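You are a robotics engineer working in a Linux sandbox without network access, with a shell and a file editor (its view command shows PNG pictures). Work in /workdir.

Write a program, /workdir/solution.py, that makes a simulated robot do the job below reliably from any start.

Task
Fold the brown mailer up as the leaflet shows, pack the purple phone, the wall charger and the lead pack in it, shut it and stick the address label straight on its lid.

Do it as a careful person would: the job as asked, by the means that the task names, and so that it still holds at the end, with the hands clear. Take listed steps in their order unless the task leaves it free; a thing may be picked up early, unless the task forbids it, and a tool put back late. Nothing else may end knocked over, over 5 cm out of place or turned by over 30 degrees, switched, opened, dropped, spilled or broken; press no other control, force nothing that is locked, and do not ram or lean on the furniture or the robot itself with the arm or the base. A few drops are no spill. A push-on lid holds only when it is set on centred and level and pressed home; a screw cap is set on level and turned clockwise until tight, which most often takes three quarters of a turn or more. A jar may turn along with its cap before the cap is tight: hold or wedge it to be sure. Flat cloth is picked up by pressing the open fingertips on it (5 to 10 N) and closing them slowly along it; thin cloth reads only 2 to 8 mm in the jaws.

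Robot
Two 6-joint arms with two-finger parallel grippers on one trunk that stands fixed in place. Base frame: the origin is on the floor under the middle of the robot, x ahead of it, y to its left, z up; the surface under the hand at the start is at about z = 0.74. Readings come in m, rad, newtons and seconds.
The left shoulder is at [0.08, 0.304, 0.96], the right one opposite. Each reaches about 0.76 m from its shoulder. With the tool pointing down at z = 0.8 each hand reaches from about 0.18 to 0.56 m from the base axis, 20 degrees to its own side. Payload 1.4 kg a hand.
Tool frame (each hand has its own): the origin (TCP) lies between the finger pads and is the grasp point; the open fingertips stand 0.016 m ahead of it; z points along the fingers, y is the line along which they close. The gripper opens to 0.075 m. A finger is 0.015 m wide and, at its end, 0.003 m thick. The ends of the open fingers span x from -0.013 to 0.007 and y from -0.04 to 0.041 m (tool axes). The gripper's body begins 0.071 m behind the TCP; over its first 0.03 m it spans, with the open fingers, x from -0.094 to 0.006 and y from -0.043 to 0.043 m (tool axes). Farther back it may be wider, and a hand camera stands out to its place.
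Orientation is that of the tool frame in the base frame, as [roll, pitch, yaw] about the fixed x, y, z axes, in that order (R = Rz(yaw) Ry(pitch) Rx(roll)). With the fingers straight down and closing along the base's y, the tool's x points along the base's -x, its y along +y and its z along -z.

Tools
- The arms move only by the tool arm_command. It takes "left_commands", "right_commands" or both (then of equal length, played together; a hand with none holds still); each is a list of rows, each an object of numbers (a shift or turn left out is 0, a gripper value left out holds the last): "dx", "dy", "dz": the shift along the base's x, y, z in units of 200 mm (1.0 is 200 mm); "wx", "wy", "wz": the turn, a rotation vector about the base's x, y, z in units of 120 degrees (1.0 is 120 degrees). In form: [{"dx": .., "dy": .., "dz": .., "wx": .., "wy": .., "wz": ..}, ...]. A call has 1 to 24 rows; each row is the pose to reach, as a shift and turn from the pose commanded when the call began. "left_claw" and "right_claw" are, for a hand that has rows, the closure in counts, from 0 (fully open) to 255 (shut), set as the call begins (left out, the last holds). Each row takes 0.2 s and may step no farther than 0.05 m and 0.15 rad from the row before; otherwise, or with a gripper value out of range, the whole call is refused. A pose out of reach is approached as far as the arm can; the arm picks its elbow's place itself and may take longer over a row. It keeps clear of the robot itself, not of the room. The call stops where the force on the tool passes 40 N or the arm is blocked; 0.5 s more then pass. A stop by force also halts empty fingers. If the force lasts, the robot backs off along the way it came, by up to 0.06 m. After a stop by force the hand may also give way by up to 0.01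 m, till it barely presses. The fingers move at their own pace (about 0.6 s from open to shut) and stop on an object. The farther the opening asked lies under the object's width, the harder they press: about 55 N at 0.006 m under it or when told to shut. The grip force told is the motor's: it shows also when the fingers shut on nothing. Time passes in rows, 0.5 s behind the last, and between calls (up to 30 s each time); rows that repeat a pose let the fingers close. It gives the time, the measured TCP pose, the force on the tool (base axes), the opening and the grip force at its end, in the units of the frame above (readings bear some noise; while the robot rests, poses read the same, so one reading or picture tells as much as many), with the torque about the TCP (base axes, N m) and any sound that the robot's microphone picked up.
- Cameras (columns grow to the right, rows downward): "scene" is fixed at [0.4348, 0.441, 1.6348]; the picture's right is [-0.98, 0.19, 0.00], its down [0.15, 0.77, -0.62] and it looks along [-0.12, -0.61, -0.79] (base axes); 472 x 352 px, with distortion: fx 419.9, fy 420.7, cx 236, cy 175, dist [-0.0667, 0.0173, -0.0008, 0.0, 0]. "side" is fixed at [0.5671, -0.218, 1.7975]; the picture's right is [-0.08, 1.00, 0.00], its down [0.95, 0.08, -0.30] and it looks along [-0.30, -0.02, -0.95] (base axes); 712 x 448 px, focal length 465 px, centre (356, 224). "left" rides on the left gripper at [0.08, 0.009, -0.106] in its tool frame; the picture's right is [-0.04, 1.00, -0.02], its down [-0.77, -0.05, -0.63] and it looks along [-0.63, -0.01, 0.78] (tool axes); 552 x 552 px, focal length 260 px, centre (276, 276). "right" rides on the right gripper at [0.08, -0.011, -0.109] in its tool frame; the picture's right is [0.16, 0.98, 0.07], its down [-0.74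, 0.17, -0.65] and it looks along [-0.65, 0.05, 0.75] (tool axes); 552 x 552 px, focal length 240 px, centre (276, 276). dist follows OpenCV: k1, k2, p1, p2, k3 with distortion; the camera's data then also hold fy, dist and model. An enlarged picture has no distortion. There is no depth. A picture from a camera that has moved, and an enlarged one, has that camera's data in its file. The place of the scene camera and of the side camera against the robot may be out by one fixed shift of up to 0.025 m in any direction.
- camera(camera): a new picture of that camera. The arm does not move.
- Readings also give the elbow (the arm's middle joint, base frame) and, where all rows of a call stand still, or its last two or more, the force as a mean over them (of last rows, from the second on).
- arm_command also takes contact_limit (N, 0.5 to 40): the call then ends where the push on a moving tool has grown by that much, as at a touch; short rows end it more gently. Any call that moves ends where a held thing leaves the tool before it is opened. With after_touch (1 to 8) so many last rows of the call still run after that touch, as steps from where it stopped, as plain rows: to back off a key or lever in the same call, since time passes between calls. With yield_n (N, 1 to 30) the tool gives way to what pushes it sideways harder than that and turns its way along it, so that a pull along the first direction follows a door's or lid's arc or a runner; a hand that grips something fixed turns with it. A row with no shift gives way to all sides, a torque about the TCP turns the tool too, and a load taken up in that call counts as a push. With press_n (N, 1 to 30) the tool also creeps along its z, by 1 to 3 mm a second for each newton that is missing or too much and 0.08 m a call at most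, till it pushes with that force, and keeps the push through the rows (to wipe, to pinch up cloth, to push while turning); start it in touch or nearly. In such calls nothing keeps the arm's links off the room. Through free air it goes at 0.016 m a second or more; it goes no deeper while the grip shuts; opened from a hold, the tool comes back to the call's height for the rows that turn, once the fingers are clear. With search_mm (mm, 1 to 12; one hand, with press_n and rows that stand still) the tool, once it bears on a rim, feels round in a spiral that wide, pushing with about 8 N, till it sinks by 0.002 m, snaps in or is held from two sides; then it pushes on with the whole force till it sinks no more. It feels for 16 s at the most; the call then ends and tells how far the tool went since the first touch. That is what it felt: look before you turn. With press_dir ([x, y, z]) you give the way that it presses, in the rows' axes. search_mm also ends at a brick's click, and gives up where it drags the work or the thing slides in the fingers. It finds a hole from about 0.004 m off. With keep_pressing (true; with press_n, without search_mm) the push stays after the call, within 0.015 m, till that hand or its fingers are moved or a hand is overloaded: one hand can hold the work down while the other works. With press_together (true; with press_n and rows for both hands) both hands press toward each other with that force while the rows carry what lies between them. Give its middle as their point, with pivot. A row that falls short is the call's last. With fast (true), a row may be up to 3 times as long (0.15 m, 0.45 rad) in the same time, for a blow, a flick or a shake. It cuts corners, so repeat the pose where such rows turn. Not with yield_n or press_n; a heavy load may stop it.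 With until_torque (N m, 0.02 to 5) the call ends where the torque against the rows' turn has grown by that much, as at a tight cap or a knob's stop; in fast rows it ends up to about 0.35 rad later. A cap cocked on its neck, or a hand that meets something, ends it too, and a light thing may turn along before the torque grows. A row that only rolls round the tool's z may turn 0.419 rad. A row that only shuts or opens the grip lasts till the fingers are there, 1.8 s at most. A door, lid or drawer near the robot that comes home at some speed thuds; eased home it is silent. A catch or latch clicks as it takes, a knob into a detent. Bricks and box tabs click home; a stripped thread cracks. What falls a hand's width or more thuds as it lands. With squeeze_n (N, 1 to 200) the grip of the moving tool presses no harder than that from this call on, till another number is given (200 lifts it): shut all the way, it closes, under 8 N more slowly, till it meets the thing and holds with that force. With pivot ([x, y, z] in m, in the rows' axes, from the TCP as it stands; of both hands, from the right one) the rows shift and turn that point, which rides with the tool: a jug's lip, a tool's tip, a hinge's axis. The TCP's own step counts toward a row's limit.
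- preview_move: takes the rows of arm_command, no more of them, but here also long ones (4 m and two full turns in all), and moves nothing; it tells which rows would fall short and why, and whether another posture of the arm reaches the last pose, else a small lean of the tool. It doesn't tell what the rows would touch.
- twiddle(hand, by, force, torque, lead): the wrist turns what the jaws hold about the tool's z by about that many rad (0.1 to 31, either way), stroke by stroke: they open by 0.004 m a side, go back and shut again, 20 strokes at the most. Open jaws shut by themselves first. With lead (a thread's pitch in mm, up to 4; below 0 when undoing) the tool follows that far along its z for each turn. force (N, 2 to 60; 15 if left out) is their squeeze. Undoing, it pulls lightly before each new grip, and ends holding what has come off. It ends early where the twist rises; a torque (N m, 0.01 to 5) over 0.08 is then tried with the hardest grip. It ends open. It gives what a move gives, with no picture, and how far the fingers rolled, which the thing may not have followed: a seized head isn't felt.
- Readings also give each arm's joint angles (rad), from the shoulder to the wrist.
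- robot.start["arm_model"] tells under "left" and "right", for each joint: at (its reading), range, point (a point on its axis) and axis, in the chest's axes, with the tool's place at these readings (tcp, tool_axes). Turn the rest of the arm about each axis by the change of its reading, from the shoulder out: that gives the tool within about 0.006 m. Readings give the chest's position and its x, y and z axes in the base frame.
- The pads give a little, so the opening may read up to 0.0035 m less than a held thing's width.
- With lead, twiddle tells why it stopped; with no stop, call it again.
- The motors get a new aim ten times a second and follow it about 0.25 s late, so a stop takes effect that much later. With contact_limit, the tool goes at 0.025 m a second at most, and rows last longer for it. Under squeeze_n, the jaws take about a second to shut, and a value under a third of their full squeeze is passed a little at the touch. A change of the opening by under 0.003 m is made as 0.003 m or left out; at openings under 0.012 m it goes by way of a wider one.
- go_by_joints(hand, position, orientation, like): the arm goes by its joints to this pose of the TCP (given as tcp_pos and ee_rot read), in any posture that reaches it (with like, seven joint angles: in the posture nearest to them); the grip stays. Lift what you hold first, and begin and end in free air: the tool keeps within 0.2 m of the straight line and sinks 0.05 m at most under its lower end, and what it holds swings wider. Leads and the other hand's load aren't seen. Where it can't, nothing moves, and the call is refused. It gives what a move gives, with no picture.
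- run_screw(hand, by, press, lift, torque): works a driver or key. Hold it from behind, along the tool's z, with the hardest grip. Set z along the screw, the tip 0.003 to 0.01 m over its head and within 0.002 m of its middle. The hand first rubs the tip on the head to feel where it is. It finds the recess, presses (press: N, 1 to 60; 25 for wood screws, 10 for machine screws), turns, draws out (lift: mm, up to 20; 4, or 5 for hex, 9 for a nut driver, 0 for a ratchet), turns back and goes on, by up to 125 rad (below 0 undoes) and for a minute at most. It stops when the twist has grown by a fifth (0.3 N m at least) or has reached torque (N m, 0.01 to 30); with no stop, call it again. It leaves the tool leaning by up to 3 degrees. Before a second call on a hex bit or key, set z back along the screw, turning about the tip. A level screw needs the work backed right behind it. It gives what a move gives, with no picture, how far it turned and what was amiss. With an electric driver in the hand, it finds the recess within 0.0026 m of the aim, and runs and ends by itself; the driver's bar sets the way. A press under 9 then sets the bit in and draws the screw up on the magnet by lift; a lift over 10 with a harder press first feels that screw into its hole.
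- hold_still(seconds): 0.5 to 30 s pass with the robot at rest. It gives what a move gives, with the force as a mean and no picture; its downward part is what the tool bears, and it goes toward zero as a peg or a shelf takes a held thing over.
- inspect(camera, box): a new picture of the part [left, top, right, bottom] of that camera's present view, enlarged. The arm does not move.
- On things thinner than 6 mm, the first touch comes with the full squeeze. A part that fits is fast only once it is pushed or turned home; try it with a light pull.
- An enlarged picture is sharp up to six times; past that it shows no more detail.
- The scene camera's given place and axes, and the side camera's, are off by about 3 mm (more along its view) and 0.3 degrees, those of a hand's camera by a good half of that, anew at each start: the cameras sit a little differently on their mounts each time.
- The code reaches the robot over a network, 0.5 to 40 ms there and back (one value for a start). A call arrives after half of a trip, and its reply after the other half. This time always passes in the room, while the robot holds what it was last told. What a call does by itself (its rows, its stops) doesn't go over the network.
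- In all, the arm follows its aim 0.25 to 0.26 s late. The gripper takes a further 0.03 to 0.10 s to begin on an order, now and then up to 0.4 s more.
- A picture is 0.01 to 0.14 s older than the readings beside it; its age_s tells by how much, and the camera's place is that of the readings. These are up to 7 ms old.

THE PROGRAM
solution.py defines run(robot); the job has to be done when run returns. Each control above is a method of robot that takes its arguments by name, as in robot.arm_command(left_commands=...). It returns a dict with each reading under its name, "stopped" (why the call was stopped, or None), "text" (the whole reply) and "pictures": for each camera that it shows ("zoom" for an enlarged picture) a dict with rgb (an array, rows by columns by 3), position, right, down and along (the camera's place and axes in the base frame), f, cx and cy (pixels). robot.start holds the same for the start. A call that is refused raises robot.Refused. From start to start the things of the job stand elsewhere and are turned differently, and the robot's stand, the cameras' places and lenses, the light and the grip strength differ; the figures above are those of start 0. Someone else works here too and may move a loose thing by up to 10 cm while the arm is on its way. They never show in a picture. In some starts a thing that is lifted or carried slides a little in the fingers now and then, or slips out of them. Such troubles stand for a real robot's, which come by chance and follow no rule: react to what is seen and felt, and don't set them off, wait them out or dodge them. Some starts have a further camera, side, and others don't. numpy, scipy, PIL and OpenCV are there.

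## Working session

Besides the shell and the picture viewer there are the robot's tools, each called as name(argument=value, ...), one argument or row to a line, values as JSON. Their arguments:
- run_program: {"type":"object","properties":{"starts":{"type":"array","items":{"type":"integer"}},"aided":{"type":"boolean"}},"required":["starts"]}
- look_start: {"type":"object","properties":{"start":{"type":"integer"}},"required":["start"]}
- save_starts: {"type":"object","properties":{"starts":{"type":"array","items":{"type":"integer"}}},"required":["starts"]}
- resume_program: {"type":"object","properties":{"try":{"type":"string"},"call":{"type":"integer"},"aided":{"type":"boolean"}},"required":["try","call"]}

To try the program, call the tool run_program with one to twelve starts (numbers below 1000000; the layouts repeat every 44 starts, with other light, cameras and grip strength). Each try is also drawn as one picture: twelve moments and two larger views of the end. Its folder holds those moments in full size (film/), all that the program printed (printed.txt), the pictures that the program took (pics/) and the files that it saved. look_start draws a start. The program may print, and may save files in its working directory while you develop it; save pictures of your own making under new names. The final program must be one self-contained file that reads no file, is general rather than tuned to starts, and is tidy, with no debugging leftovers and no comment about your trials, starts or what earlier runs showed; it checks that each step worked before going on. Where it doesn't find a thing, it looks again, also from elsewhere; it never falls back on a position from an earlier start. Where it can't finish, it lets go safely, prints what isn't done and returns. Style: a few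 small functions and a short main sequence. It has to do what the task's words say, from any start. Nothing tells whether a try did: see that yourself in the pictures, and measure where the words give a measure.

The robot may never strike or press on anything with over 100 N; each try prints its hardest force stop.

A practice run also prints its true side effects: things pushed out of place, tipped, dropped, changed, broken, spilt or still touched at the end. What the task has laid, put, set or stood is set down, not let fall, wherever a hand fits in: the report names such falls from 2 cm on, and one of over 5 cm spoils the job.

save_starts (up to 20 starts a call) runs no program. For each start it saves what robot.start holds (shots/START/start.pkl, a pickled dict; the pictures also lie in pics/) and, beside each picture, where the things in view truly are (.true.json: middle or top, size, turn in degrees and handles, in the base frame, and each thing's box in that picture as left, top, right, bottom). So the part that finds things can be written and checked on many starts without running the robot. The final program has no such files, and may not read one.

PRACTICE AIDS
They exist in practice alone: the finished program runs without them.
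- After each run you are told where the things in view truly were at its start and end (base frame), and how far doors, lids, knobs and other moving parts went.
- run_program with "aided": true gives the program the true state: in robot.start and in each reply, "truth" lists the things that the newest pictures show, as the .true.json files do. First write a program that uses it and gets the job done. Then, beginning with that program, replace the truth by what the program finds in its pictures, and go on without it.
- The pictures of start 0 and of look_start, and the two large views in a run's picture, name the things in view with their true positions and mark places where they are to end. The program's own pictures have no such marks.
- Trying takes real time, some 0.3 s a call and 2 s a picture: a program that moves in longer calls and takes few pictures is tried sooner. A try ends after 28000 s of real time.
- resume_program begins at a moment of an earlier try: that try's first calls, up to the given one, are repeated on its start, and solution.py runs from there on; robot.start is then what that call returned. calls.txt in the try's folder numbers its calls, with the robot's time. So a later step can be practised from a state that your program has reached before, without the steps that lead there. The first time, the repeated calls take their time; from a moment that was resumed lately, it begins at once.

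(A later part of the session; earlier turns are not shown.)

View /workdir/runs/132_start660/film.png

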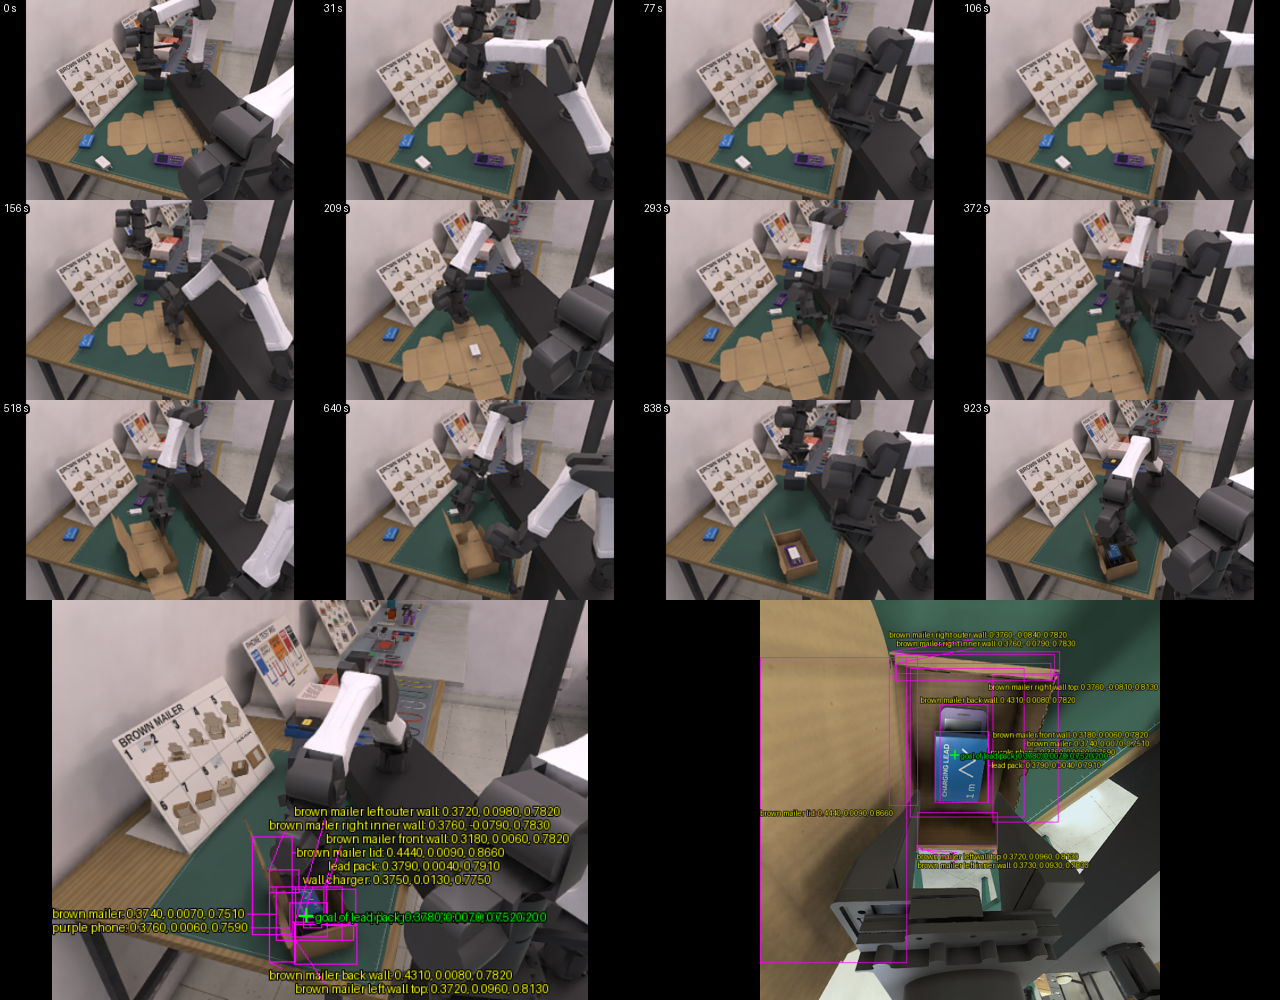

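run_program(
  starts=[709,710,712,713,714,716,718,719,721,722,723,724],
)

```text
start 709: the program ran to its end; ended at 1068 s after 732 calls; force stops 0; side effects: none; picture: runs/133_start709/film.png
truly, at the start (base frame, m): brown mailer middle [0.248, -0.024, 0.737], turned -93.0 degrees; purple phone middle [0.413, 0.185, 0.744], turned 92.0 degrees; brown mailer inside top [0.252, -0.025, 0.738], turned -93.0 degrees; wall charger middle [0.442, 0.327, 0.744], turned -63.0 degrees; lead pack middle [0.31, 0.298, 0.744], turned 178.0 degrees; address label middle [0.502, -0.301, 0.811], turned -116.0 degrees; brown mailer back wall middle [0.335, -0.029, 0.737], turned to -0.0 degrees (shut 90.0, open 0.0); brown mailer front wall middle [0.162, -0.02, 0.737], turned to 0.0 degrees (shut 90.0, open 0.0); brown mailer right outer wall middle [0.243, -0.146, 0.737], turned to -0.0 degrees (shut 90.0, open 0.0); brown mailer right back ear middle [0.328, -0.141, 0.737], turned to 0.0 degrees (shut 90.0, open 0.0); brown mailer left outer wall middle [0.254, 0.098, 0.737], turned to -0.0 degrees (shut 90.0, open 0.0); brown mailer right front ear middle [0.158, -0.133, 0.737], turned to -0.0 degrees (shut 90.0, open 0.0); brown mailer left back ear middle [0.339, 0.085, 0.737], turned to 0.0 degrees (shut 90.0, open 0.0); brown mailer right wall top middle [0.241, -0.179, 0.737], turned to 0.0 degrees (shut 90.0, open 0.0); brown mailer left inner wall middle [0.258, 0.164, 0.737], turned to 0.0 degrees (shut 90.0, open 0.0); brown mailer left front ear middle [0.169, 0.093, 0.737], turned to -0.0 degrees (shut 90.0, open 0.0)
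truly, at the end (base frame, m): brown mailer middle [0.397, -0.01, 0.737], turned -98.0 degrees; purple phone middle [0.376, -0.004, 0.746], turned -8.0 degrees; brown mailer inside top [0.401, -0.011, 0.738], turned -98.0 degrees; wall charger middle [0.374, -0.015, 0.761], turned -98.0 degrees; lead pack middle [0.377, -0.006, 0.777], turned 81.0 degrees; address label middle [0.39, -0.037, 0.798], turned -97.0 degrees; blue lead middle [0.336, -0.501, 0.738]; blue phone plug middle [0.439, -0.458, 0.74], turned -82.0 degrees; blue usb plug middle [0.447, -0.513, 0.741], turned -82.0 degrees; black lead middle [0.351, -0.614, 0.738]; black banana plug middle [0.457, -0.57, 0.742], turned -82.0 degrees; label feeder middle [0.539, -0.319, 0.774], turned -116.0 degrees; brown mailer right wall top middle [0.384, -0.098, 0.799], turned to 87.8 degrees (shut 90.0, open 0.0); black banana plug middle [0.465, -0.626, 0.742], turned -82.0 degrees; brown mailer left wall top middle [0.41, 0.077, 0.799], turned to 88.2 degrees (shut 90.0, open 0.0); brown mailer right front ear middle [0.353, -0.093, 0.767], turned to 89.5 degrees (shut 90.0, open 0.0)
truly, parts that move: brown mailer back wall turns from 90 (shut) to 0 (open) degrees: -0 at the start, -0.4 to 147.5 on the way, 91.1 at the end; brown mailer front wall turns from 90 (shut) to 0 (open) degrees: 0 at the start, 0 to 153.9 on the way, 89.2 at the end; brown mailer right outer wall turns from 90 (shut) to 0 (open) degrees: -0 at the start, -0 to 90.4 on the way, 89.6 at the end; brown mailer right back ear turns from 90 (shut) to 0 (open) degrees: 0 at the start, -4.3 to 150.8 on the way, 89.5 at the end; brown mailer left outer wall turns from 90 (shut) to 0 (open) degrees: -0 at the start, -0.1 to 90.4 on the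 way, 89.6 at the end; brown mailer right front ear turns from 90 (shut) to 0 (open) degrees: -0 at the start, -29.2 to 154.7 on the way, 89.5 at the end; brown mailer left back ear turns from 90 (shut) to 0 (open) degrees: 0 at the start, -26.7 to 144.6 on the way, 89.5 at the end; brown mailer right wall top turns from 90 (shut) to 0 (open) degrees: 0 at the start, 0 to 103.9 on the way, 87.8 at the end
Done.

start 710: the program ran to its end; ended at 1042 s after 731 calls; force stops 1, the hardest at 40 N; side effects: none; picture: runs/133_start710/film.png
truly, at the start (base frame, m): brown mailer middle [0.387, 0.046, 0.735], turned -108.0 degrees; purple phone middle [0.292, 0.263, 0.741], turned -26.0 degrees; brown mailer inside top [0.391, 0.045, 0.736], turned -108.0 degrees; wall charger middle [0.483, 0.192, 0.744], turned -176.0 degrees; lead pack middle [0.615, 0.087, 0.744], turned -138.0 degrees; address label middle [0.483, -0.389, 0.809], turned -126.0 degrees; brown mailer right wall top middle [0.34, -0.102, 0.735], turned to -0.0 degrees (shut 90.0, open 0.0); brown mailer right outer wall middle [0.35, -0.07, 0.735], turned to -0.0 degrees (shut 90.0, open 0.0); brown mailer right inner wall middle [0.33, -0.133, 0.735], turned to -0.0 degrees (shut 90.0, open 0.0); brown mailer right front ear middle [0.271, -0.036, 0.735], turned to -0.0 degrees (shut 90.0, open 0.0); brown mailer right back ear middle [0.434, -0.088, 0.735], turned to 0.0 degrees (shut 90.0, open 0.0); brown mailer left front ear middle [0.339, 0.18, 0.735], turned to -0.0 degrees (shut 90.0, open 0.0); brown mailer front wall middle [0.304, 0.072, 0.735], turned to -0.0 degrees (shut 90.0, open 0.0); brown mailer left wall top middle [0.434, 0.194, 0.735], turned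 to 0.0 degrees (shut 90.0, open 0.0); brown mailer left outer wall middle [0.424, 0.162, 0.735], turned to -0.0 degrees (shut 90.0, open 0.0); brown mailer left inner wall middle [0.443, 0.225, 0.735], turned to 0.0 degrees (shut 90.0, open 0.0)
truly, at the end (base frame, m): brown mailer middle [0.39, -0.001, 0.735], turned -92.0 degrees; purple phone middle [0.381, 0.0, 0.743], turned 178.0 degrees; brown mailer inside top [0.394, -0.001, 0.736], turned -92.0 degrees; wall charger middle [0.381, -0.013, 0.759], turned -92.0 degrees; lead pack middle [0.381, 0.002, 0.775], turned 88.0 degrees; address label middle [0.388, -0.03, 0.796], turned -90.0 degrees; blue lead middle [0.315, -0.557, 0.736]; label feeder middle [0.515, -0.413, 0.771], turned -126.0 degrees; blue phone plug middle [0.424, -0.533, 0.738], turned -92.0 degrees; blue usb plug middle [0.422, -0.589, 0.738], turned -92.0 degrees; black lead middle [0.309, -0.671, 0.736]; black banana plug middle [0.422, -0.648, 0.739], turned -92.0 degrees; brown mailer left wall top middle [0.392, 0.088, 0.797], turned to 88.6 degrees (shut 90.0, open 0.0); brown mailer right wall top middle [0.387, -0.089, 0.797], turned to 88.9 degrees (shut 90.0, open 0.0); brown mailer left front ear middle [0.361, 0.089, 0.765], turned to 89.5 degrees (shut 90.0, open 0.0); brown mailer left outer wall middle [0.392, 0.09, 0.766], turned to 89.6 degrees (shut 90.0, open 0.0)
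truly, parts that move: brown mailer right wall top turns from 90 (shut) to 0 (open) degrees: -0 at the start, -0 to 103.5 on the way, 88.9 at the end; brown mailer right outer wall turns from 90 (shut) to 0 (open) degrees: -0 at the start, -0 to 90.4 on the way, 89.6 at the end; brown mailer right inner wall turns from 90 (shut) to 0 (open) degrees: -0 at the start, -0 to 108.1 on the way, 90.4 at the end; brown mailer right front ear turns from 90 (shut) to 0 (open) degrees: -0 at the start, -13.6 to 153 on the way, 89.5 at the end; brown mailer right back ear turns from 90 (shut) to 0 (open) degrees: 0 at the start, -4.4 to 149.1 on the way, 89.5 at the end; brown mailer left front ear turns from 90 (shut) to 0 (open) degrees: -0 at the start, -13.6 to 154.8 on the way, 89.5 at the end; brown mailer front wall turns from 90 (shut) to 0 (open) degrees: -0 at the start, -0 to 147.4 on the way, 89.2 at the end; brown mailer left wall top turns from 90 (shut) to 0 (open) degrees: 0 at the start, 0 to 103.2 on the way, 88.6 at the end
Done.

start 712: the program ran to its end; ended at 1173 s after 770 calls; force stops 0; side effects: none; picture: runs/133_start712/film.png
truly, at the start (base frame, m): brown mailer middle [0.348, 0.012, 0.732], turned -94.0 degrees; purple phone middle [0.371, 0.291, 0.739], turned -109.0 degrees; brown mailer inside top [0.352, 0.012, 0.733], turned -94.0 degrees; wall charger middle [0.516, 0.341, 0.739], turned 119.0 degrees; lead pack middle [0.557, 0.213, 0.739], turned -151.0 degrees; address label middle [0.443, -0.209, 0.806], turned -110.0 degrees; brown mailer right front ear middle [0.255, -0.095, 0.732], turned to -0.0 degrees (shut 90.0, open 0.0); brown mailer front wall middle [0.262, 0.018, 0.732], turned to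 0.0 degrees (shut 90.0, open 0.0); brown mailer left inner wall middle [0.361, 0.199, 0.732], turned to 0.0 degrees (shut 90.0, open 0.0); brown mailer right outer wall middle [0.34, -0.11, 0.732], turned to -0.0 degrees (shut 90.0, open 0.0); brown mailer left wall top middle [0.359, 0.167, 0.732], turned to 0.0 degrees (shut 90.0, open 0.0); brown mailer right wall top middle [0.338, -0.143, 0.732], turned to 0.0 degrees (shut 90.0, open 0.0); brown mailer left front ear middle [0.271, 0.131, 0.732], turned to -0.0 degrees (shut 90.0, open 0.0); brown mailer right inner wall middle [0.335, -0.176, 0.732], turned to 0.0 degrees (shut 90.0, open 0.0); brown mailer left outer wall middle [0.357, 0.134, 0.732], turned to -0.0 degrees (shut 90.0, open 0.0); brown mailer right back ear middle [0.426, -0.107, 0.732], turned to 0.0 degrees (shut 90.0, open 0.0)
truly, at the end (base frame, m): brown mailer middle [0.415, 0.034, 0.732], turned -88.0 degrees; purple phone middle [0.397, 0.037, 0.741], turned -2.0 degrees; brown mailer inside top [0.419, 0.034, 0.733], turned -88.0 degrees; wall charger middle [0.4, 0.043, 0.756], turned 91.0 degrees; lead pack middle [0.399, 0.034, 0.772], turned 90.0 degrees; address label middle [0.418, 0.004, 0.794], turned -88.0 degrees; blue lead middle [0.32, -0.464, 0.733]; blue phone plug middle [0.43, -0.442, 0.735], turned -93.0 degrees; blue usb plug middle [0.427, -0.498, 0.736], turned -93.0 degrees; black lead middle [0.313, -0.578, 0.733]; black banana plug middle [0.426, -0.556, 0.737], turned -93.0 degrees; label feeder middle [0.481, -0.223, 0.769], turned -110.0 degrees; black banana plug middle [0.423, -0.612, 0.737], turned -93.0 degrees; brown mailer left wall top middle [0.413, 0.122, 0.794], turned to 87.0 degrees (shut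 90.0, open 0.0); brown mailer left front ear middle [0.381, 0.121, 0.762], turned to 89.5 degrees (shut 90.0, open 0.0); brown mailer left outer wall middle [0.413, 0.125, 0.763], turned to 89.6 degrees (shut 90.0, open 0.0)
truly, parts that move: brown mailer right front ear turns from 90 (shut) to 0 (open) degrees: -0 at the start, -12.9 to 154.6 on the way, 89.5 at the end; brown mailer front wall turns from 90 (shut) to 0 (open) degrees: 0 at the start, 0 to 147.1 on the way, 89.3 at the end; brown mailer left inner wall turns from 90 (shut) to 0 (open) degrees: 0 at the start, -0.1 to 105.2 on the way, 92.5 at the end; brown mailer right outer wall turns from 90 (shut) to 0 (open) degrees: -0 at the start, -0 to 90.4 on the way, 89.6 at the end; brown mailer left wall top turns from 90 (shut) to 0 (open) degrees: 0 at the start, 0 to 103.4 on the way, 87 at the end; brown mailer right wall top turns from 90 (shut) to 0 (open) degrees: 0 at the start, 0 to 104 on the way, 87.5 at the end; brown mailer left front ear turns from 90 (shut) to 0 (open) degrees: -0 at the start, -12.9 to 152.5 on the way, 89.5 at the end; brown mailer right inner wall turns from 90 (shut) to 0 (open) degrees: 0 at the start, -0.1 to 94.6 on the way, 91.8 at the end
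Done.

start 713: the program ran to its end; ended at 1062 s after 738 calls; force stops 0; side effects: none; picture: runs/133_start713/film.png
truly, at the start (base frame, m): brown mailer middle [0.357, 0.018, 0.733], turned -107.0 degrees; purple phone middle [0.411, 0.258, 0.741], turned -94.0 degrees; brown mailer inside top [0.361, 0.017, 0.734], turned -107.0 degrees; wall charger middle [0.671, 0.123, 0.74], turned 64.0 degrees; lead pack middle [0.581, 0.159, 0.74], turned -170.0 degrees; address label middle [0.462, -0.362, 0.808], turned -66.0 degrees; brown mailer right outer wall middle [0.321, -0.098, 0.733], turned to -0.0 degrees (shut 90.0, open 0.0); brown mailer right wall top middle [0.311, -0.13, 0.733], turned to -0.0 degrees (shut 90.0, open 0.0); brown mailer right inner wall middle [0.301, -0.161, 0.733], turned to -0.0 degrees (shut 90.0, open 0.0); brown mailer right front ear middle [0.242, -0.064, 0.733], turned to -0.0 degrees (shut 90.0, open 0.0); brown mailer right back ear middle [0.405, -0.115, 0.733], turned to -0.0 degrees (shut 90.0, open 0.0); brown mailer front wall middle [0.274, 0.044, 0.733], turned to 0.0 degrees (shut 90.0, open 0.0); brown mailer back wall middle [0.44, -0.007, 0.733], turned to -0.0 degrees (shut 90.0, open 0.0); brown mailer left front ear middle [0.309, 0.152, 0.733], turned to -0.0 degrees (shut 90.0, open 0.0); brown mailer left outer wall middle [0.393, 0.135, 0.733], turned to -0.0 degrees (shut 90.0, open 0.0); brown mailer right lid wing middle [0.492, -0.134, 0.733], turned to 0.0 degrees (shut 90.0, open 0.0)
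truly, at the end (base frame, m): brown mailer middle [0.399, 0.008, 0.733], turned -90.0 degrees; purple phone middle [0.388, 0.002, 0.742], turned 3.0 degrees; brown mailer inside top [0.403, 0.008, 0.734], turned -90.0 degrees; wall charger middle [0.387, 0.019, 0.757], turned 92.0 degrees; lead pack middle [0.389, 0.006, 0.773], turned 91.0 degrees; address label middle [0.399, -0.022, 0.795], turned -88.0 degrees; blue phone plug middle [0.34, -0.524, 0.737], turned -104.0 degrees; blue lead middle [0.229, -0.525, 0.735]; label feeder middle [0.499, -0.346, 0.77], turned -66.0 degrees; blue usb plug middle [0.327, -0.578, 0.737], turned -104.0 degrees; black banana plug middle [0.315, -0.635, 0.738], turned -104.0 degrees; black lead middle [0.2, -0.635, 0.735]; brown mailer left wall top middle [0.399, 0.097, 0.796], turned to 87.1 degrees (shut 90.0, open 0.0); brown mailer right wall top middle [0.399, -0.08, 0.796], turned to 87.2 degrees (shut 90.0, open 0.0); black banana plug middle [0.302, -0.689, 0.738], turned -104.0 degrees; brown mailer left front ear middle [0.367, 0.097, 0.763], turned to 89.5 degrees (shut 90.0, open 0.0)
truly, parts that move: brown mailer right outer wall turns from 90 (shut) to 0 (open) degrees: -0 at the start, -0 to 90.4 on the way, 89.6 at the end; brown mailer right wall top turns from 90 (shut) to 0 (open) degrees: -0 at the start, -0 to 103.6 on the way, 87.2 at the end; brown mailer right inner wall turns from 90 (shut) to 0 (open) degrees: -0 at the start, -0 to 108.1 on the way, 92.7 at the end; brown mailer right front ear turns from 90 (shut) to 0 (open) degrees: -0 at the start, -12.3 to 154.8 on the way, 89.5 at the end; brown mailer right back ear turns from 90 (shut) to 0 (open) degrees: -0 at the start, -5.2 to 151.3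 on the way, 89.5 at the end; brown mailer front wall turns from 90 (shut) to 0 (open) degrees: 0 at the start, 0 to 146.8 on the way, 89.2 at the end; brown mailer back wall turns from 90 (shut) to 0 (open) degrees: -0 at the start, -2.6 to 148 on the way, 91.2 at the end; brown mailer left front ear turns from 90 (shut) to 0 (open) degrees: -0 at the start, -12.3 to 153.3 on the way, 89.5 at the end
Done.

start 714: the program ran to its end; ended at 1211 s after 821 calls; force stops 0; side effects: none; picture: runs/133_start714/film.png
truly, at the start (base frame, m): brown mailer middle [0.32, 0.075, 0.744], turned -48.0 degrees; purple phone middle [0.35, 0.418, 0.751], turned 109.0 degrees; brown mailer inside top [0.323, 0.078, 0.745], turned -48.0 degrees; wall charger middle [0.212, 0.356, 0.751], turned -58.0 degrees; lead pack middle [0.545, 0.36, 0.751], turned -84.0 degrees; address label middle [0.38, -0.252, 0.819], turned -74.0 degrees; brown mailer front wall middle [0.256, 0.016, 0.744], turned to 0.0 degrees (shut 90.0, open 0.0); brown mailer right front ear middle [0.334, -0.066, 0.744], turned to -0.0 degrees (shut 90.0, open 0.0); brown mailer left front ear middle [0.181, 0.101, 0.744], turned to -0.0 degrees (shut 90.0, open 0.0); brown mailer left lid wing middle [0.378, 0.27, 0.744], turned to 0.0 degrees (shut 90.0, open 0.0); brown mailer right outer wall middle [0.403, -0.015, 0.744], turned to -0.0 degrees (shut 90.0, open 0.0); brown mailer left back ear middle [0.307, 0.216, 0.744], turned to 0.0 degrees (shut 90.0, open 0.0); brown mailer left inner wall middle [0.194, 0.214, 0.744], turned to 0.0 degrees (shut 90.0, open 0.0); brown mailer right wall top middle [0.425, -0.04, 0.744], turned to 0.0 degrees (shut 90.0, open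 0.0); brown mailer left outer wall middle [0.238, 0.165, 0.744], turned to -0.0 degrees (shut 90.0, open 0.0); brown mailer left wall top middle [0.216, 0.19, 0.744], turned to 0.0 degrees (shut 90.0, open 0.0)
truly, at the end (base frame, m): brown mailer middle [0.39, 0.051, 0.744], turned -92.0 degrees; purple phone middle [0.376, 0.055, 0.753], turned -3.0 degrees; brown mailer inside top [0.394, 0.051, 0.745], turned -92.0 degrees; wall charger middle [0.377, 0.05, 0.768], turned -92.0 degrees; lead pack middle [0.376, 0.057, 0.784], turned -91.0 degrees; address label middle [0.39, 0.021, 0.806], turned -89.0 degrees; blue lead middle [0.368, -0.421, 0.746]; black lead middle [0.383, -0.534, 0.746]; label feeder middle [0.419, -0.241, 0.781], turned -74.0 degrees; blue phone plug middle [0.471, -0.378, 0.748], turned -82.0 degrees; blue usb plug middle [0.479, -0.433, 0.748], turned -82.0 degrees; black banana plug middle [0.489, -0.49, 0.749], turned -82.0 degrees; brown mailer left wall top middle [0.393, 0.14, 0.807], turned to 87.4 degrees (shut 90.0, open 0.0); brown mailer left front ear middle [0.361, 0.14, 0.774], turned to 89.5 degrees (shut 90.0, open 0.0); brown mailer left outer wall middle [0.393, 0.142, 0.776], turned to 89.6 degrees (shut 90.0, open 0.0); black banana plug middle [0.497, -0.546, 0.749], turned -82.0 degrees
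truly, parts that move: brown mailer front wall turns from 90 (shut) to 0 (open) degrees: 0 at the start, 0 to 147.6 on the way, 89.2 at the end; brown mailer right front ear turns from 90 (shut) to 0 (open) degrees: -0 at the start, -13.8 to 153.8 on the way, 89.5 at the end; brown mailer left front ear turns from 90 (shut) to 0 (open) degrees: -0 at the start, -13.8 to 152.9 on the way, 89.5 at the end; brown mailer left lid wing turns from 90 (shut) to 0 (open) degrees: 0 at the start, -33.7 to 164.4 on the way, 91.6 at the end; brown mailer right outer wall turns from 90 (shut) to 0 (open) degrees: -0 at the start, -0 to 90.4 on the way, 89.6 at the end; brown mailer left back ear turns from 90 (shut) to 0 (open) degrees: 0 at the start, -26.8 to 145.8 on the way, 89.5 at the end; brown mailer left inner wall turns from 90 (shut) to 0 (open) degrees: 0 at the start, 0 to 94.4 on the way, 92 at the end; brown mailer right wall top turns from 90 (shut) to 0 (open) degrees: 0 at the start, 0 to 104 on the way, 88.7 at the end
Done.

start 716: the program ran to its end; ended at 1198 s after 798 calls; force stops 0; side effects: none; picture: runs/133_start716/film.png
truly, at the start (base frame, m): brown mailer middle [0.284, -0.283, 0.738], turned -14.0 degrees; purple phone middle [0.332, 0.137, 0.745], turned 32.0 degrees; brown mailer inside top [0.285, -0.28, 0.739], turned -14.0 degrees; wall charger middle [0.44, 0.118, 0.745], turned -126.0 degrees; lead pack middle [0.549, 0.087, 0.745], turned -42.0 degrees; address label middle [0.398, -0.501, 0.812], turned -98.0 degrees; brown mailer front wall middle [0.263, -0.368, 0.738], turned to 0.0 degrees (shut 90.0, open 0.0); brown mailer right outer wall middle [0.402, -0.313, 0.738], turned to -0.0 degrees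 (shut 90.0, open 0.0); brown mailer right front ear middle [0.374, -0.393, 0.738], turned to -0.0 degrees (shut 90.0, open 0.0); brown mailer right wall top middle [0.435, -0.32, 0.738], turned to 0.0 degrees (shut 90.0, open 0.0); brown mailer back wall middle [0.305, -0.199, 0.738], turned to -0.0 degrees (shut 90.0, open 0.0); brown mailer right back ear middle [0.414, -0.227, 0.738], turned to 0.0 degrees (shut 90.0, open 0.0); brown mailer right inner wall middle [0.467, -0.328, 0.738], turned to 0.0 degrees (shut 90.0, open 0.0); brown mailer left outer wall middle [0.165, -0.254, 0.738], turned to -0.0 degrees (shut 90.0, open 0.0); brown mailer left front ear middle [0.154, -0.339, 0.738], turned to -0.0 degrees (shut 90.0, open 0.0); label feeder middle [0.438, -0.507, 0.775], turned -98.0 degrees
truly, at the end (base frame, m): brown mailer middle [0.408, -0.001, 0.738], turned -86.0 degrees; purple phone middle [0.391, -0.001, 0.747], turned -177.0 degrees; brown mailer inside top [0.412, -0.001, 0.739], turned -86.0 degrees; wall charger middle [0.394, 0.008, 0.762], turned 91.0 degrees; lead pack middle [0.392, -0.003, 0.778], turned 93.0 degrees; address label middle [0.411, -0.03, 0.8], turned -86.0 degrees; label feeder middle [0.438, -0.507, 0.775], turned -98.0 degrees; blue phone plug middle [0.291, -0.634, 0.742], turned -97.0 degrees; blue lead middle [0.18, -0.648, 0.74]; brown mailer left wall top middle [0.401, 0.087, 0.8], turned to 89.1 degrees (shut 90.0, open 0.0); blue usb plug middle [0.284, -0.689, 0.742], turned -97.0 degrees; brown mailer right wall top middle [0.414, -0.089, 0.801], turned to 87.6 degrees (shut 90.0, open 0.0); brown mailer left front ear middle [0.369, 0.085, 0.768], turned to 89.5 degrees (shut 90.0, open 0.0); brown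 mailer right front ear middle [0.383, -0.092, 0.768], turned to 89.5 degrees (shut 90.0, open 0.0); brown mailer left outer wall middle [0.401, 0.09, 0.77], turned to 89.6 degrees (shut 90.0, open 0.0); brown mailer left inner wall middle [0.401, 0.085, 0.77], turned to 90.2 degrees (shut 90.0, open 0.0)
truly, parts that move: brown mailer front wall turns from 90 (shut) to 0 (open) degrees: 0 at the start, 0 to 148.5 on the way, 89.2 at the end; brown mailer right outer wall turns from 90 (shut) to 0 (open) degrees: -0 at the start, -0 to 90.4 on the way, 89.6 at the end; brown mailer right front ear turns from 90 (shut) to 0 (open) degrees: -0 at the start, -16.6 to 151.3 on the way, 89.5 at the end; brown mailer right wall top turns from 90 (shut) to 0 (open) degrees: 0 at the start, -0.1 to 103.9 on the way, 87.6 at the end; brown mailer back wall turns from 90 (shut) to 0 (open) degrees: -0 at the start, -1.5 to 147.9 on the way, 91.2 at the end; brown mailer right back ear turns from 90 (shut) to 0 (open) degrees: 0 at the start, -5.2 to 152.1 on the way, 89.5 at the end; brown mailer right inner wall turns from 90 (shut) to 0 (open) degrees: 0 at the start, 0 to 107.8 on the way, 92.3 at the end; brown mailer left outer wall turns from 90 (shut) to 0 (open) degrees: -0 at the start, -1 to 90.4 on the way, 89.6 at the end
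Done.

start 718: the program ran to its end; ended at 1277 s after 850 calls; force stops 2, the hardest at 40 N; side effects: none; picture: runs/133_start718/film.png
truly, at the start (base frame, m): brown mailer middle [0.382, -0.116, 0.75], turned -69.0 degrees; purple phone middle [0.439, 0.162, 0.757], turned 2.0 degrees; brown mailer inside top [0.386, -0.114, 0.751], turned -69.0 degrees; wall charger middle [0.644, -0.037, 0.759], turned 0.0 degrees; lead pack middle [0.552, 0.13, 0.757], turned -99.0 degrees; address label middle [0.484, -0.478, 0.825], turned -77.0 degrees; brown mailer right front ear middle [0.342, -0.252, 0.75], turned to -0.0 degrees (shut 90.0, open 0.0); brown mailer front wall middle [0.301, -0.146, 0.75], turned to 0.0 degrees (shut 90.0, open 0.0); brown mailer right outer wall middle [0.425, -0.23, 0.75], turned to -0.0 degrees (shut 90.0, open 0.0); brown mailer right wall top middle [0.437, -0.261, 0.75], turned to 0.0 degrees (shut 90.0, open 0.0); brown mailer right inner wall middle [0.449, -0.292, 0.75], turned to 0.0 degrees (shut 90.0, open 0.0); brown mailer right back ear middle [0.502, -0.192, 0.75], turned to 0.0 degrees (shut 90.0, open 0.0); brown mailer left front ear middle [0.263, -0.04, 0.75], turned to -0.0 degrees (shut 90.0, open 0.0); brown mailer back wall middle [0.464, -0.085, 0.75], turned to -0.0 degrees (shut 90.0, open 0.0); brown mailer left outer wall middle [0.339, -0.002, 0.75], turned to -0.0 degrees (shut 90.0, open 0.0); label feeder middle [0.523, -0.469, 0.787], turned -77.0 degrees
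truly, at the end (base frame, m): brown mailer middle [0.405, 0.001, 0.75], turned -85.0 degrees; purple phone middle [0.396, -0.008, 0.759], turned 8.0 degrees; brown mailer inside top [0.409, 0.001, 0.751], turned -85.0 degrees; wall charger middle [0.395, 0.003, 0.774], turned 96.0 degrees; lead pack middle [0.396, -0.003, 0.79], turned -84.0 degrees; address label middle [0.408, -0.029, 0.812], turned -86.0 degrees; label feeder middle [0.523, -0.469, 0.787], turned -77.0 degrees; blue phone plug middle [0.318, -0.6, 0.754], turned -103.0 degrees; blue lead middle [0.207, -0.603, 0.752]; blue usb plug middle [0.305, -0.655, 0.754], turned -103.0 degrees; brown mailer left wall top middle [0.398, 0.089, 0.813], turned to 89.1 degrees (shut 90.0, open 0.0); brown mailer right wall top middle [0.412, -0.088, 0.813], turned to 88.6 degrees (shut 90.0, open 0.0); brown mailer left front ear middle [0.366, 0.086, 0.78], turned to 89.5 degrees (shut 90.0, open 0.0); brown mailer left outer wall middle [0.397, 0.091, 0.782], turned to 89.6 degrees (shut 90.0, open 0.0); brown mailer right front ear middle [0.381, -0.09, 0.78], turned to 89.5 degrees (shut 90.0, open 0.0); brown mailer left inner wall middle [0.398, 0.087, 0.782], turned to 90.8 degrees (shut 90.0, open 0.0)
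truly, parts that move: brown mailer right front ear turns from 90 (shut) to 0 (open) degrees: -0 at the start, -21.6 to 153.7 on the way, 89.5 at the end; brown mailer front wall turns from 90 (shut) to 0 (open) degrees: 0 at the start, 0 to 150.5 on the way, 89.2 at the end; brown mailer right outer wall turns from 90 (shut) to 0 (open) degrees: -0 at the start, -0 to 90.4 on the way, 89.6 at the end; brown mailer right wall top turns from 90 (shut) to 0 (open) degrees: 0 at the start, 0 to 102.9 on the way, 88.6 at the end; brown mailer right inner wall turns from 90 (shut) to 0 (open) degrees: 0 at the start, -0.1 to 105.9 on the way, 90.8 at the end; brown mailer right back ear turns from 90 (shut) to 0 (open) degrees: 0 at the start, -5.3 to 150.6 on the way, 89.5 at the end; brown mailer left front ear turns from 90 (shut) to 0 (open) degrees: -0 at the start, -21.6 to 151.2 on the way, 89.5 at the end; brown mailer back wall turns from 90 (shut) to 0 (open) degrees: -0 at the start, -2.8 to 147.9 on the way, 91.1 at the end
Trouble: right hand out of reach, approached as far as the arm can: row 7 (row 7: the arm would meet the robot's body; short by 0.014 m and 0.017 rad)
Done.

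start 719: the program ran to its end; ended at 1080 s after 761 calls; force stops 0; side effects: none; picture: runs/133_start719/film.png
truly, at the start (base frame, m): brown mailer middle [0.294, 0.102, 0.738], turned -98.0 degrees; purple phone middle [0.369, 0.315, 0.747], turned 81.0 degrees; brown mailer inside top [0.298, 0.101, 0.739], turned -98.0 degrees; wall charger middle [0.594, 0.213, 0.745], turned -27.0 degrees; lead pack middle [0.48, 0.25, 0.745], turned -91.0 degrees; address label middle [0.402, -0.292, 0.812], turned -98.0 degrees; brown mailer right wall top middle [0.273, -0.052, 0.738], turned to -0.0 degrees (shut 90.0, open 0.0); brown mailer right inner wall middle [0.268, -0.085, 0.738], turned to -0.0 degrees (shut 90.0, open 0.0); brown mailer right outer wall middle [0.277, -0.019, 0.738], turned to -0.0 degrees (shut 90.0, open 0.0); brown mailer right front ear middle [0.194, 0.001, 0.738], turned to -0.0 degrees (shut 90.0, open 0.0); brown mailer right back ear middle [0.363, -0.022, 0.738], turned to 0.0 degrees (shut 90.0, open 0.0); brown mailer left wall top middle [0.315, 0.256, 0.738], turned to -0.0 degrees (shut 90.0, open 0.0); brown mailer left outer wall middle [0.31, 0.223, 0.738], turned to 0.0 degrees (shut 90.0, open 0.0); brown mailer left inner wall middle [0.319, 0.288, 0.738], turned to -0.0 degrees (shut 90.0, open 0.0); brown mailer left front ear middle [0.224, 0.225, 0.738], turned to -0.0 degrees (shut 90.0, open 0.0); brown mailer left back ear middle [0.394, 0.202, 0.738], turned to 0.0 degrees (shut 90.0, open 0.0)
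truly, at the end (base frame, m): brown mailer middle [0.384, 0.013, 0.738], turned -99.0 degrees; purple phone middle [0.376, 0.016, 0.747], turned -11.0 degrees; brown mailer inside top [0.388, 0.012, 0.739], turned -99.0 degrees; wall charger middle [0.379, 0.025, 0.762], turned 83.0 degrees; lead pack middle [0.379, 0.013, 0.778], turned -97.0 degrees; address label middle [0.378, -0.016, 0.799], turned -99.0 degrees; blue lead middle [0.275, -0.464, 0.739]; blue phone plug middle [0.385, -0.449, 0.741], turned -97.0 degrees; blue usb plug middle [0.379, -0.505, 0.742], turned -97.0 degrees; label feeder middle [0.442, -0.297, 0.775], turned -98.0 degrees; black lead middle [0.26, -0.577, 0.739]; black banana plug middle [0.374, -0.562, 0.743], turned -97.0 degrees; black banana plug middle [0.367, -0.618, 0.743], turned -97.0 degrees; brown mailer left wall top middle [0.398, 0.101, 0.8], turned to 87.2 degrees (shut 90.0, open 0.0); brown mailer left front ear middle [0.367, 0.106, 0.768], turned to 89.5 degrees (shut 90.0, open 0.0); red banana plug middle [0.36, -0.676, 0.743], turned -97.0 degrees
truly, parts that move: brown mailer right wall top turns from 90 (shut) to 0 (open) degrees: -0 at the start, -0 to 103.8 on the way, 88.7 at the end; brown mailer right inner wall turns from 90 (shut) to 0 (open) degrees: -0 at the start, -0.1 to 103.4 on the way, 90.6 at the end; brown mailer right outer wall turns from 90 (shut) to 0 (open) degrees: -0 at the start, -0 to 90.4 on the way, 89.6 at the end; brown mailer right front ear turns from 90 (shut) to 0 (open) degrees: -0 at the start, -21.1 to 151.8 on the way, 89.5 at the end; brown mailer right back ear turns from 90 (shut) to 0 (open) degrees: 0 at the start, -5.1 to 150.2 on the way, 89.5 at the end; brown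 mailer left wall top turns from 90 (shut) to 0 (open) degrees: -0 at the start, -0 to 103.6 on the way, 87.2 at the end; brown mailer left outer wall turns from 90 (shut) to 0 (open) degrees: 0 at the start, -0.4 to 90.4 on the way, 89.6 at the end; brown mailer left inner wall turns from 90 (shut) to 0 (open) degrees: -0 at the start, -0.1 to 94.1 on the way, 92.2 at the end
Trouble: the fingers missed the card
Done.

start 721: the program ran to its end; ended at 965 s after 673 calls; force stops 0; side effects: none; picture: runs/133_start721/film.png
truly, at the start (base frame, m): brown mailer middle [0.371, 0.044, 0.735], turned -80.0 degrees; purple phone middle [0.529, 0.235, 0.743], turned 54.0 degrees; brown mailer inside top [0.375, 0.045, 0.736], turned -80.0 degrees; wall charger middle [0.369, 0.293, 0.742], turned 158.0 degrees; lead pack middle [0.546, 0.323, 0.742], turned 58.0 degrees; address label middle [0.62, -0.244, 0.809], turned -120.0 degrees; brown mailer right front ear middle [0.306, -0.082, 0.735], turned to -0.0 degrees (shut 90.0, open 0.0); brown mailer front wall middle [0.286, 0.029, 0.735], turned to 0.0 degrees (shut 90.0, open 0.0); brown mailer right outer wall middle [0.391, -0.076, 0.735], turned to -0.0 degrees (shut 90.0, open 0.0); brown mailer right wall top middle [0.397, -0.109, 0.735], turned to -0.0 degrees (shut 90.0, open 0.0); brown mailer right inner wall middle [0.403, -0.142, 0.735], turned to -0.0 degrees (shut 90.0, open 0.0); brown mailer left front ear middle [0.268, 0.141, 0.735], turned to -0.0 degrees (shut 90.0, open 0.0); brown mailer right back ear middle [0.474, -0.053, 0.735], turned to 0.0 degrees (shut 90.0, open 0.0); brown mailer back wall middle [0.457, 0.058, 0.735], turned to -0.0 degrees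 (shut 90.0, open 0.0); brown mailer left outer wall middle [0.351, 0.164, 0.735], turned to 0.0 degrees (shut 90.0, open 0.0); brown mailer left wall top middle [0.345, 0.197, 0.735], turned to 0.0 degrees (shut 90.0, open 0.0)
truly, at the end (base frame, m): brown mailer middle [0.394, -0.006, 0.735], turned -92.0 degrees; purple phone middle [0.381, -0.009, 0.744], turned -3.0 degrees; brown mailer inside top [0.398, -0.006, 0.736], turned -92.0 degrees; wall charger middle [0.383, 0.009, 0.759], turned 86.0 degrees; lead pack middle [0.383, -0.001, 0.775], turned -95.0 degrees; address label middle [0.392, -0.036, 0.797], turned -91.0 degrees; blue lead middle [0.397, -0.524, 0.737]; blue phone plug middle [0.502, -0.488, 0.739], turned -85.0 degrees; black lead middle [0.404, -0.638, 0.737]; blue usb plug middle [0.507, -0.544, 0.739], turned -85.0 degrees; brown mailer right wall top middle [0.391, -0.095, 0.798], turned to 87.2 degrees (shut 90.0, open 0.0); brown mailer left wall top middle [0.397, 0.082, 0.798], turned to 88.0 degrees (shut 90.0, open 0.0); brown mailer right front ear middle [0.36, -0.094, 0.765], turned to 89.5 degrees (shut 90.0, open 0.0); brown mailer left front ear middle [0.366, 0.083, 0.765], turned to 89.5 degrees (shut 90.0, open 0.0); brown mailer right outer wall middle [0.391, -0.097, 0.767], turned to 89.6 degrees (shut 90.0, open 0.0); black banana plug middle [0.513, -0.601, 0.74], turned -85.0 degrees
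truly, parts that move: brown mailer right front ear turns from 90 (shut) to 0 (open) degrees: -0 at the start, -22.4 to 152.2 on the way, 89.5 at the end; brown mailer front wall turns from 90 (shut) to 0 (open) degrees: 0 at the start, 0 to 150.9 on the way, 89.2 at the end; brown mailer right outer wall turns from 90 (shut) to 0 (open) degrees: -0 at the start, -0 to 90.4 on the way, 89.6 at the end; brown mailer right wall top turns from 90 (shut) to 0 (open) degrees: -0 at the start, -0.1 to 103.8 on the way, 87.2 at the end; brown mailer right inner wall turns from 90 (shut) to 0 (open) degrees: -0 at the start, -0 to 103.1 on the way, 92.7 at the end; brown mailer left front ear turns from 90 (shut) to 0 (open) degrees: -0 at the start, -22.4 to 150.7 on the way, 89.5 at the end; brown mailer right back ear turns from 90 (shut) to 0 (open) degrees: 0 at the start, -5.4 to 150.1 on the way, 89.5 at the end; brown mailer back wall turns from 90 (shut) to 0 (open) degrees: -0 at the start, -2.6 to 148 on the way, 91.2 at the end
Done.

start 722: the program ran to its end; ended at 1184 s after 801 calls; force stops 0; side effects: none; picture: runs/133_start722/film.png
truly, at the start (base frame, m): brown mailer middle [0.302, -0.148, 0.742], turned -86.0 degrees; purple phone middle [0.491, 0.089, 0.748], turned -121.0 degrees; brown mailer inside top [0.306, -0.148, 0.743], turned -86.0 degrees; wall charger middle [0.359, 0.212, 0.749], turned -44.0 degrees; lead pack middle [0.525, 0.219, 0.749], turned 143.0 degrees; address label middle [0.524, -0.438, 0.816], turned -47.0 degrees; brown mailer back wall middle [0.389, -0.141, 0.742], turned to -0.0 degrees (shut 90.0, open 0.0); brown mailer right back ear middle [0.396, -0.254, 0.742], turned to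 0.0 degrees (shut 90.0, open 0.0); brown mailer right outer wall middle [0.312, -0.27, 0.742], turned to -0.0 degrees (shut 90.0, open 0.0); brown mailer right wall top middle [0.314, -0.303, 0.742], turned to 0.0 degrees (shut 90.0, open 0.0); brown mailer front wall middle [0.216, -0.155, 0.742], turned to 0.0 degrees (shut 90.0, open 0.0); brown mailer lid middle [0.474, -0.135, 0.742], turned to -0.0 degrees (shut 90.0, open 0.0); brown mailer right front ear middle [0.226, -0.268, 0.742], turned to -0.0 degrees (shut 90.0, open 0.0); brown mailer right lid wing middle [0.484, -0.24, 0.742], turned to 0.0 degrees (shut 90.0, open 0.0); brown mailer right inner wall middle [0.317, -0.336, 0.742], turned to 0.0 degrees (shut 90.0, open 0.0); brown mailer left back ear middle [0.378, -0.029, 0.742], turned to 0.0 degrees (shut 90.0, open 0.0)
truly, at the end (base frame, m): brown mailer middle [0.4, 0.01, 0.742], turned -87.0 degrees; purple phone middle [0.381, 0.01, 0.75], turned -179.0 degrees; brown mailer inside top [0.404, 0.01, 0.743], turned -87.0 degrees; wall charger middle [0.382, 0.002, 0.766], turned -91.0 degrees; lead pack middle [0.383, 0.008, 0.782], turned 90.0 degrees; address label middle [0.401, -0.022, 0.803], turned -83.0 degrees; blue phone plug middle [0.402, -0.581, 0.745], turned -87.0 degrees; label feeder middle [0.553, -0.411, 0.778], turned -47.0 degrees; blue lead middle [0.296, -0.615, 0.743]; blue usb plug middle [0.405, -0.637, 0.745], turned -87.0 degrees; brown mailer left wall top middle [0.396, 0.098, 0.804], turned to 85.5 degrees (shut 90.0, open 0.0); brown mailer right wall top middle [0.404, -0.079, 0.804], turned to 87.1 degrees (shut 90.0, open 0.0); brown mailer left front ear middle [0.364, 0.097, 0.772], turned to 89.5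 degrees (shut 90.0, open 0.0); brown mailer right front ear middle [0.372, -0.08, 0.772], turned to 89.5 degrees (shut 90.0, open 0.0); brown mailer left outer wall middle [0.396, 0.101, 0.773], turned to 89.6 degrees (shut 90.0, open 0.0); brown mailer right outer wall middle [0.404, -0.081, 0.773], turned to 89.6 degrees (shut 90.0, open 0.0)
truly, parts that move: brown mailer back wall turns from 90 (shut) to 0 (open) degrees: -0 at the start, -1.6 to 147.5 on the way, 91.2 at the end; brown mailer right back ear turns from 90 (shut) to 0 (open) degrees: 0 at the start, -4.2 to 151.5 on the way, 89.5 at the end; brown mailer right outer wall turns from 90 (shut) to 0 (open) degrees: -0 at the start, -0 to 90.4 on the way, 89.6 at the end; brown mailer right wall top turns from 90 (shut) to 0 (open) degrees: 0 at the start, -0.1 to 104.1 on the way, 87.1 at the end; brown mailer front wall turns from 90 (shut) to 0 (open) degrees: 0 at the start, 0 to 147.4 on the way, 89.2 at the end; brown mailer lid turns from 90 (shut) to 0 (open) degrees: -0 at the start, -30.1 to 91.2 on the way, 91 at the end; brown mailer right front ear turns from 90 (shut) to 0 (open) degrees: -0 at the start, -13.5 to 153.3 on the way, 89.5 at the end; brown mailer right lid wing turns from 90 (shut) to 0 (open) degrees: 0 at the start, 0 to 162.4 on the way, 90.4 at the end
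Done.

start 723: the program ran to its end; ended at 1103 s after 747 calls; force stops 0; side effects: none; picture: runs/133_start723/film.png
truly, at the start (base frame, m): brown mailer middle [0.309, 0.024, 0.733], turned -78.0 degrees; purple phone middle [0.239, 0.296, 0.739], turned 164.0 degrees; brown mailer inside top [0.313, 0.025, 0.734], turned -78.0 degrees; wall charger middle [0.534, 0.355, 0.74], turned 12.0 degrees; lead pack middle [0.352, 0.325, 0.74], turned -103.0 degrees; address label middle [0.48, -0.188, 0.807], turned -82.0 degrees; brown mailer front wall middle [0.224, 0.006, 0.733], turned to 0.0 degrees (shut 90.0, open 0.0); brown mailer right front ear middle [0.248, -0.104, 0.733], turned to -0.0 degrees (shut 90.0, open 0.0); brown mailer right outer wall middle [0.333, -0.096, 0.733], turned to -0.0 degrees (shut 90.0, open 0.0); brown mailer back wall middle [0.394, 0.041, 0.733], turned to -0.0 degrees (shut 90.0, open 0.0); brown mailer left front ear middle [0.202, 0.117, 0.733], turned to -0.0 degrees (shut 90.0, open 0.0); brown mailer left outer wall middle [0.284, 0.143, 0.733], turned to -0.0 degrees (shut 90.0, open 0.0); brown mailer left inner wall middle [0.271, 0.208, 0.733], turned to 0.0 degrees (shut 90.0, open 0.0); brown mailer right wall top middle [0.34, -0.128, 0.733], turned to 0.0 degrees (shut 90.0, open 0.0); brown mailer right back ear middle [0.415, -0.07, 0.733], turned to 0.0 degrees (shut 90.0, open 0.0); brown mailer left back ear middle [0.37, 0.152, 0.733], turned to 0.0 degrees (shut 90.0, open 0.0)
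truly, at the end (base frame, m): brown mailer middle [0.406, 0.023, 0.733], turned -85.0 degrees; purple phone middle [0.386, 0.02, 0.741], turned 5.0 degrees; brown mailer inside top [0.41, 0.023, 0.734], turned -85.0 degrees; wall charger middle [0.387, 0.01, 0.757], turned -86.0 degrees; lead pack middle [0.388, 0.023, 0.773], turned -86.0 degrees; address label middle [0.408, -0.007, 0.794], turned -84.0 degrees; blue lead middle [0.379, -0.475, 0.734]; blue phone plug middle [0.483, -0.436, 0.736], turned -84.0 degrees; black lead middle [0.39, -0.589, 0.734]; blue usb plug middle [0.49, -0.491, 0.736], turned -84.0 degrees; black banana plug middle [0.498, -0.549, 0.737], turned -84.0 degrees; brown mailer left wall top middle [0.397, 0.111, 0.795], turned to 88.5 degrees (shut 90.0, open 0.0); brown mailer left front ear middle [0.366, 0.108, 0.763], turned to 89.5 degrees (shut 90.0, open 0.0); brown mailer left outer wall middle [0.397, 0.113, 0.764], turned to 89.6 degrees (shut 90.0, open 0.0); brown mailer left inner wall middle [0.398, 0.108, 0.764], turned to 90.8 degrees (shut 90.0, open 0.0); brown mailer left lid wing middle [0.398, 0.103, 0.769], turned to 93.9 degrees (shut 90.0, open 0.0)
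truly, parts that move: brown mailer front wall turns from 90 (shut) to 0 (open) degrees: 0 at the start, 0 to 149.3 on the way, 89.2 at the end; brown mailer right front ear turns from 90 (shut) to 0 (open) degrees: -0 at the start, -18.6 to 152.1 on the way, 89.5 at the end; brown mailer right outer wall turns from 90 (shut) to 0 (open) degrees: -0 at the start, -0 to 90.4 on the way, 89.6 at the end; brown mailer back wall turns from 90 (shut) to 0 (open) degrees: -0 at the start, -2.4 to 148 on the way, 91.1 at the end; brown mailer left front ear turns from 90 (shut) to 0 (open) degrees: -0 at the start, -18.6 to 153 on the way, 89.5 at the end; brown mailer left outer wall turns from 90 (shut) to 0 (open) degrees: -0 at the start, -1 to 90.4 on the way, 89.6 at the end; brown mailer left inner wall turns from 90 (shut) to 0 (open) degrees: 0 at the start, -0.1 to 107.2 on the way, 90.8 at the end; brown mailer right wall top turns from 90 (shut) to 0 (open) degrees: 0 at the start, 0 to 104 on the way, 87.1 at the end
Done.

start 724: the program ran to its end; ended at 1007 s after 692 calls; force stops 1, the hardest at 40 N; side effects: none; picture: runs/133_start724/film.png
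truly, at the start (base frame, m): brown mailer middle [0.462, -0.037, 0.737], turned -61.0 degrees; purple phone middle [0.446, 0.25, 0.743], turned -177.0 degrees; brown mailer inside top [0.465, -0.035, 0.738], turned -61.0 degrees; wall charger middle [0.679, 0.222, 0.744], turned -117.0 degrees; lead pack middle [0.565, 0.148, 0.746], turned -96.0 degrees; address label middle [0.502, -0.392, 0.811], turned -106.0 degrees; brown mailer left inner wall middle [0.372, 0.129, 0.737], turned to 0.0 degrees (shut 90.0, open 0.0); brown mailer left wall top middle [0.388, 0.1, 0.737], turned to 0.0 degrees (shut 90.0, open 0.0); brown mailer left outer wall middle [0.404, 0.071, 0.737], turned to 0.0 degrees (shut 90.0, open 0.0); brown mailer left back ear middle [0.483, 0.104, 0.737], turned to 0.0 degrees (shut 90.0, open 0.0); brown mailer front wall middle [0.386, -0.078, 0.737], turned to 0.0 degrees (shut 90.0, open 0.0); brown mailer left front ear middle [0.333, 0.022, 0.737], turned to -0.0 degrees (shut 90.0, open 0.0); brown mailer right front ear middle [0.441, -0.177, 0.737], turned to -0.0 degrees (shut 90.0, open 0.0); brown mailer left lid wing middle [0.564, 0.139, 0.737], turned to -0.0 degrees (shut 90.0, open 0.0); brown mailer right outer wall middle [0.52, -0.144, 0.737], turned to -0.0 degrees (shut 90.0, open 0.0); brown mailer right wall top middle [0.536, -0.173, 0.737], turned to -0.0 degrees (shut 90.0, open 0.0)
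truly, at the end (base frame, m): brown mailer middle [0.393, -0.007, 0.737], turned -92.0 degrees; purple phone middle [0.382, -0.01, 0.745], turned 179.0 degrees; brown mailer inside top [0.397, -0.007, 0.738], turned -92.0 degrees; wall charger middle [0.383, -0.016, 0.761], turned -92.0 degrees; lead pack middle [0.381, -0.011, 0.777], turned 89.0 degrees; address label middle [0.392, -0.034, 0.798], turned -92.0 degrees; blue lead middle [0.251, -0.533, 0.738]; blue phone plug middle [0.362, -0.526, 0.74], turned -101.0 degrees; blue usb plug middle [0.352, -0.581, 0.74], turned -101.0 degrees; label feeder middle [0.541, -0.403, 0.773], turned -106.0 degrees; black banana plug middle [0.343, -0.638, 0.741], turned -101.0 degrees; black lead middle [0.229, -0.645, 0.738]; brown mailer right wall top middle [0.39, -0.096, 0.799], turned to 87.3 degrees (shut 90.0, open 0.0); brown mailer left wall top middle [0.396, 0.082, 0.799], turned to 88.3 degrees (shut 90.0, open 0.0); black banana plug middle [0.333, -0.693, 0.741], turned -101.0 degrees; brown mailer left front ear middle [0.365, 0.083, 0.766], turned to 89.5 degrees (shut 90.0, open 0.0)
truly, parts that move: brown mailer left inner wall turns from 90 (shut) to 0 (open) degrees: 0 at the start, 0 to 106.8 on the way, 91.1 at the end; brown mailer left wall top turns from 90 (shut) to 0 (open) degrees: 0 at the start, -0.1 to 102.7 on the way, 88.3 at the end; brown mailer left outer wall turns from 90 (shut) to 0 (open) degrees: 0 at the start, -0.1 to 90.5 on the way, 89.6 at the end; brown mailer left back ear turns from 90 (shut) to 0 (open) degrees: 0 at the start, -27.5 to 146.1 on the way, 89.5 at the end; brown mailer front wall turns from 90 (shut) to 0 (open) degrees: 0 at the start, 0 to 147.1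 on the way, 89.2 at the end; brown mailer left front ear turns from 90 (shut) to 0 (open) degrees: -0 at the start, -12.9 to 154 on the way, 89.5 at the end; brown mailer right front ear turns from 90 (shut) to 0 (open) degrees: -0 at the start, -12.9 to 153 on the way, 89.5 at the end; brown mailer left lid wing turns from 90 (shut) to 0 (open) degrees: -0 at the start, -36.3 to 165.3 on the way, 92.8 at the end
Done.
```

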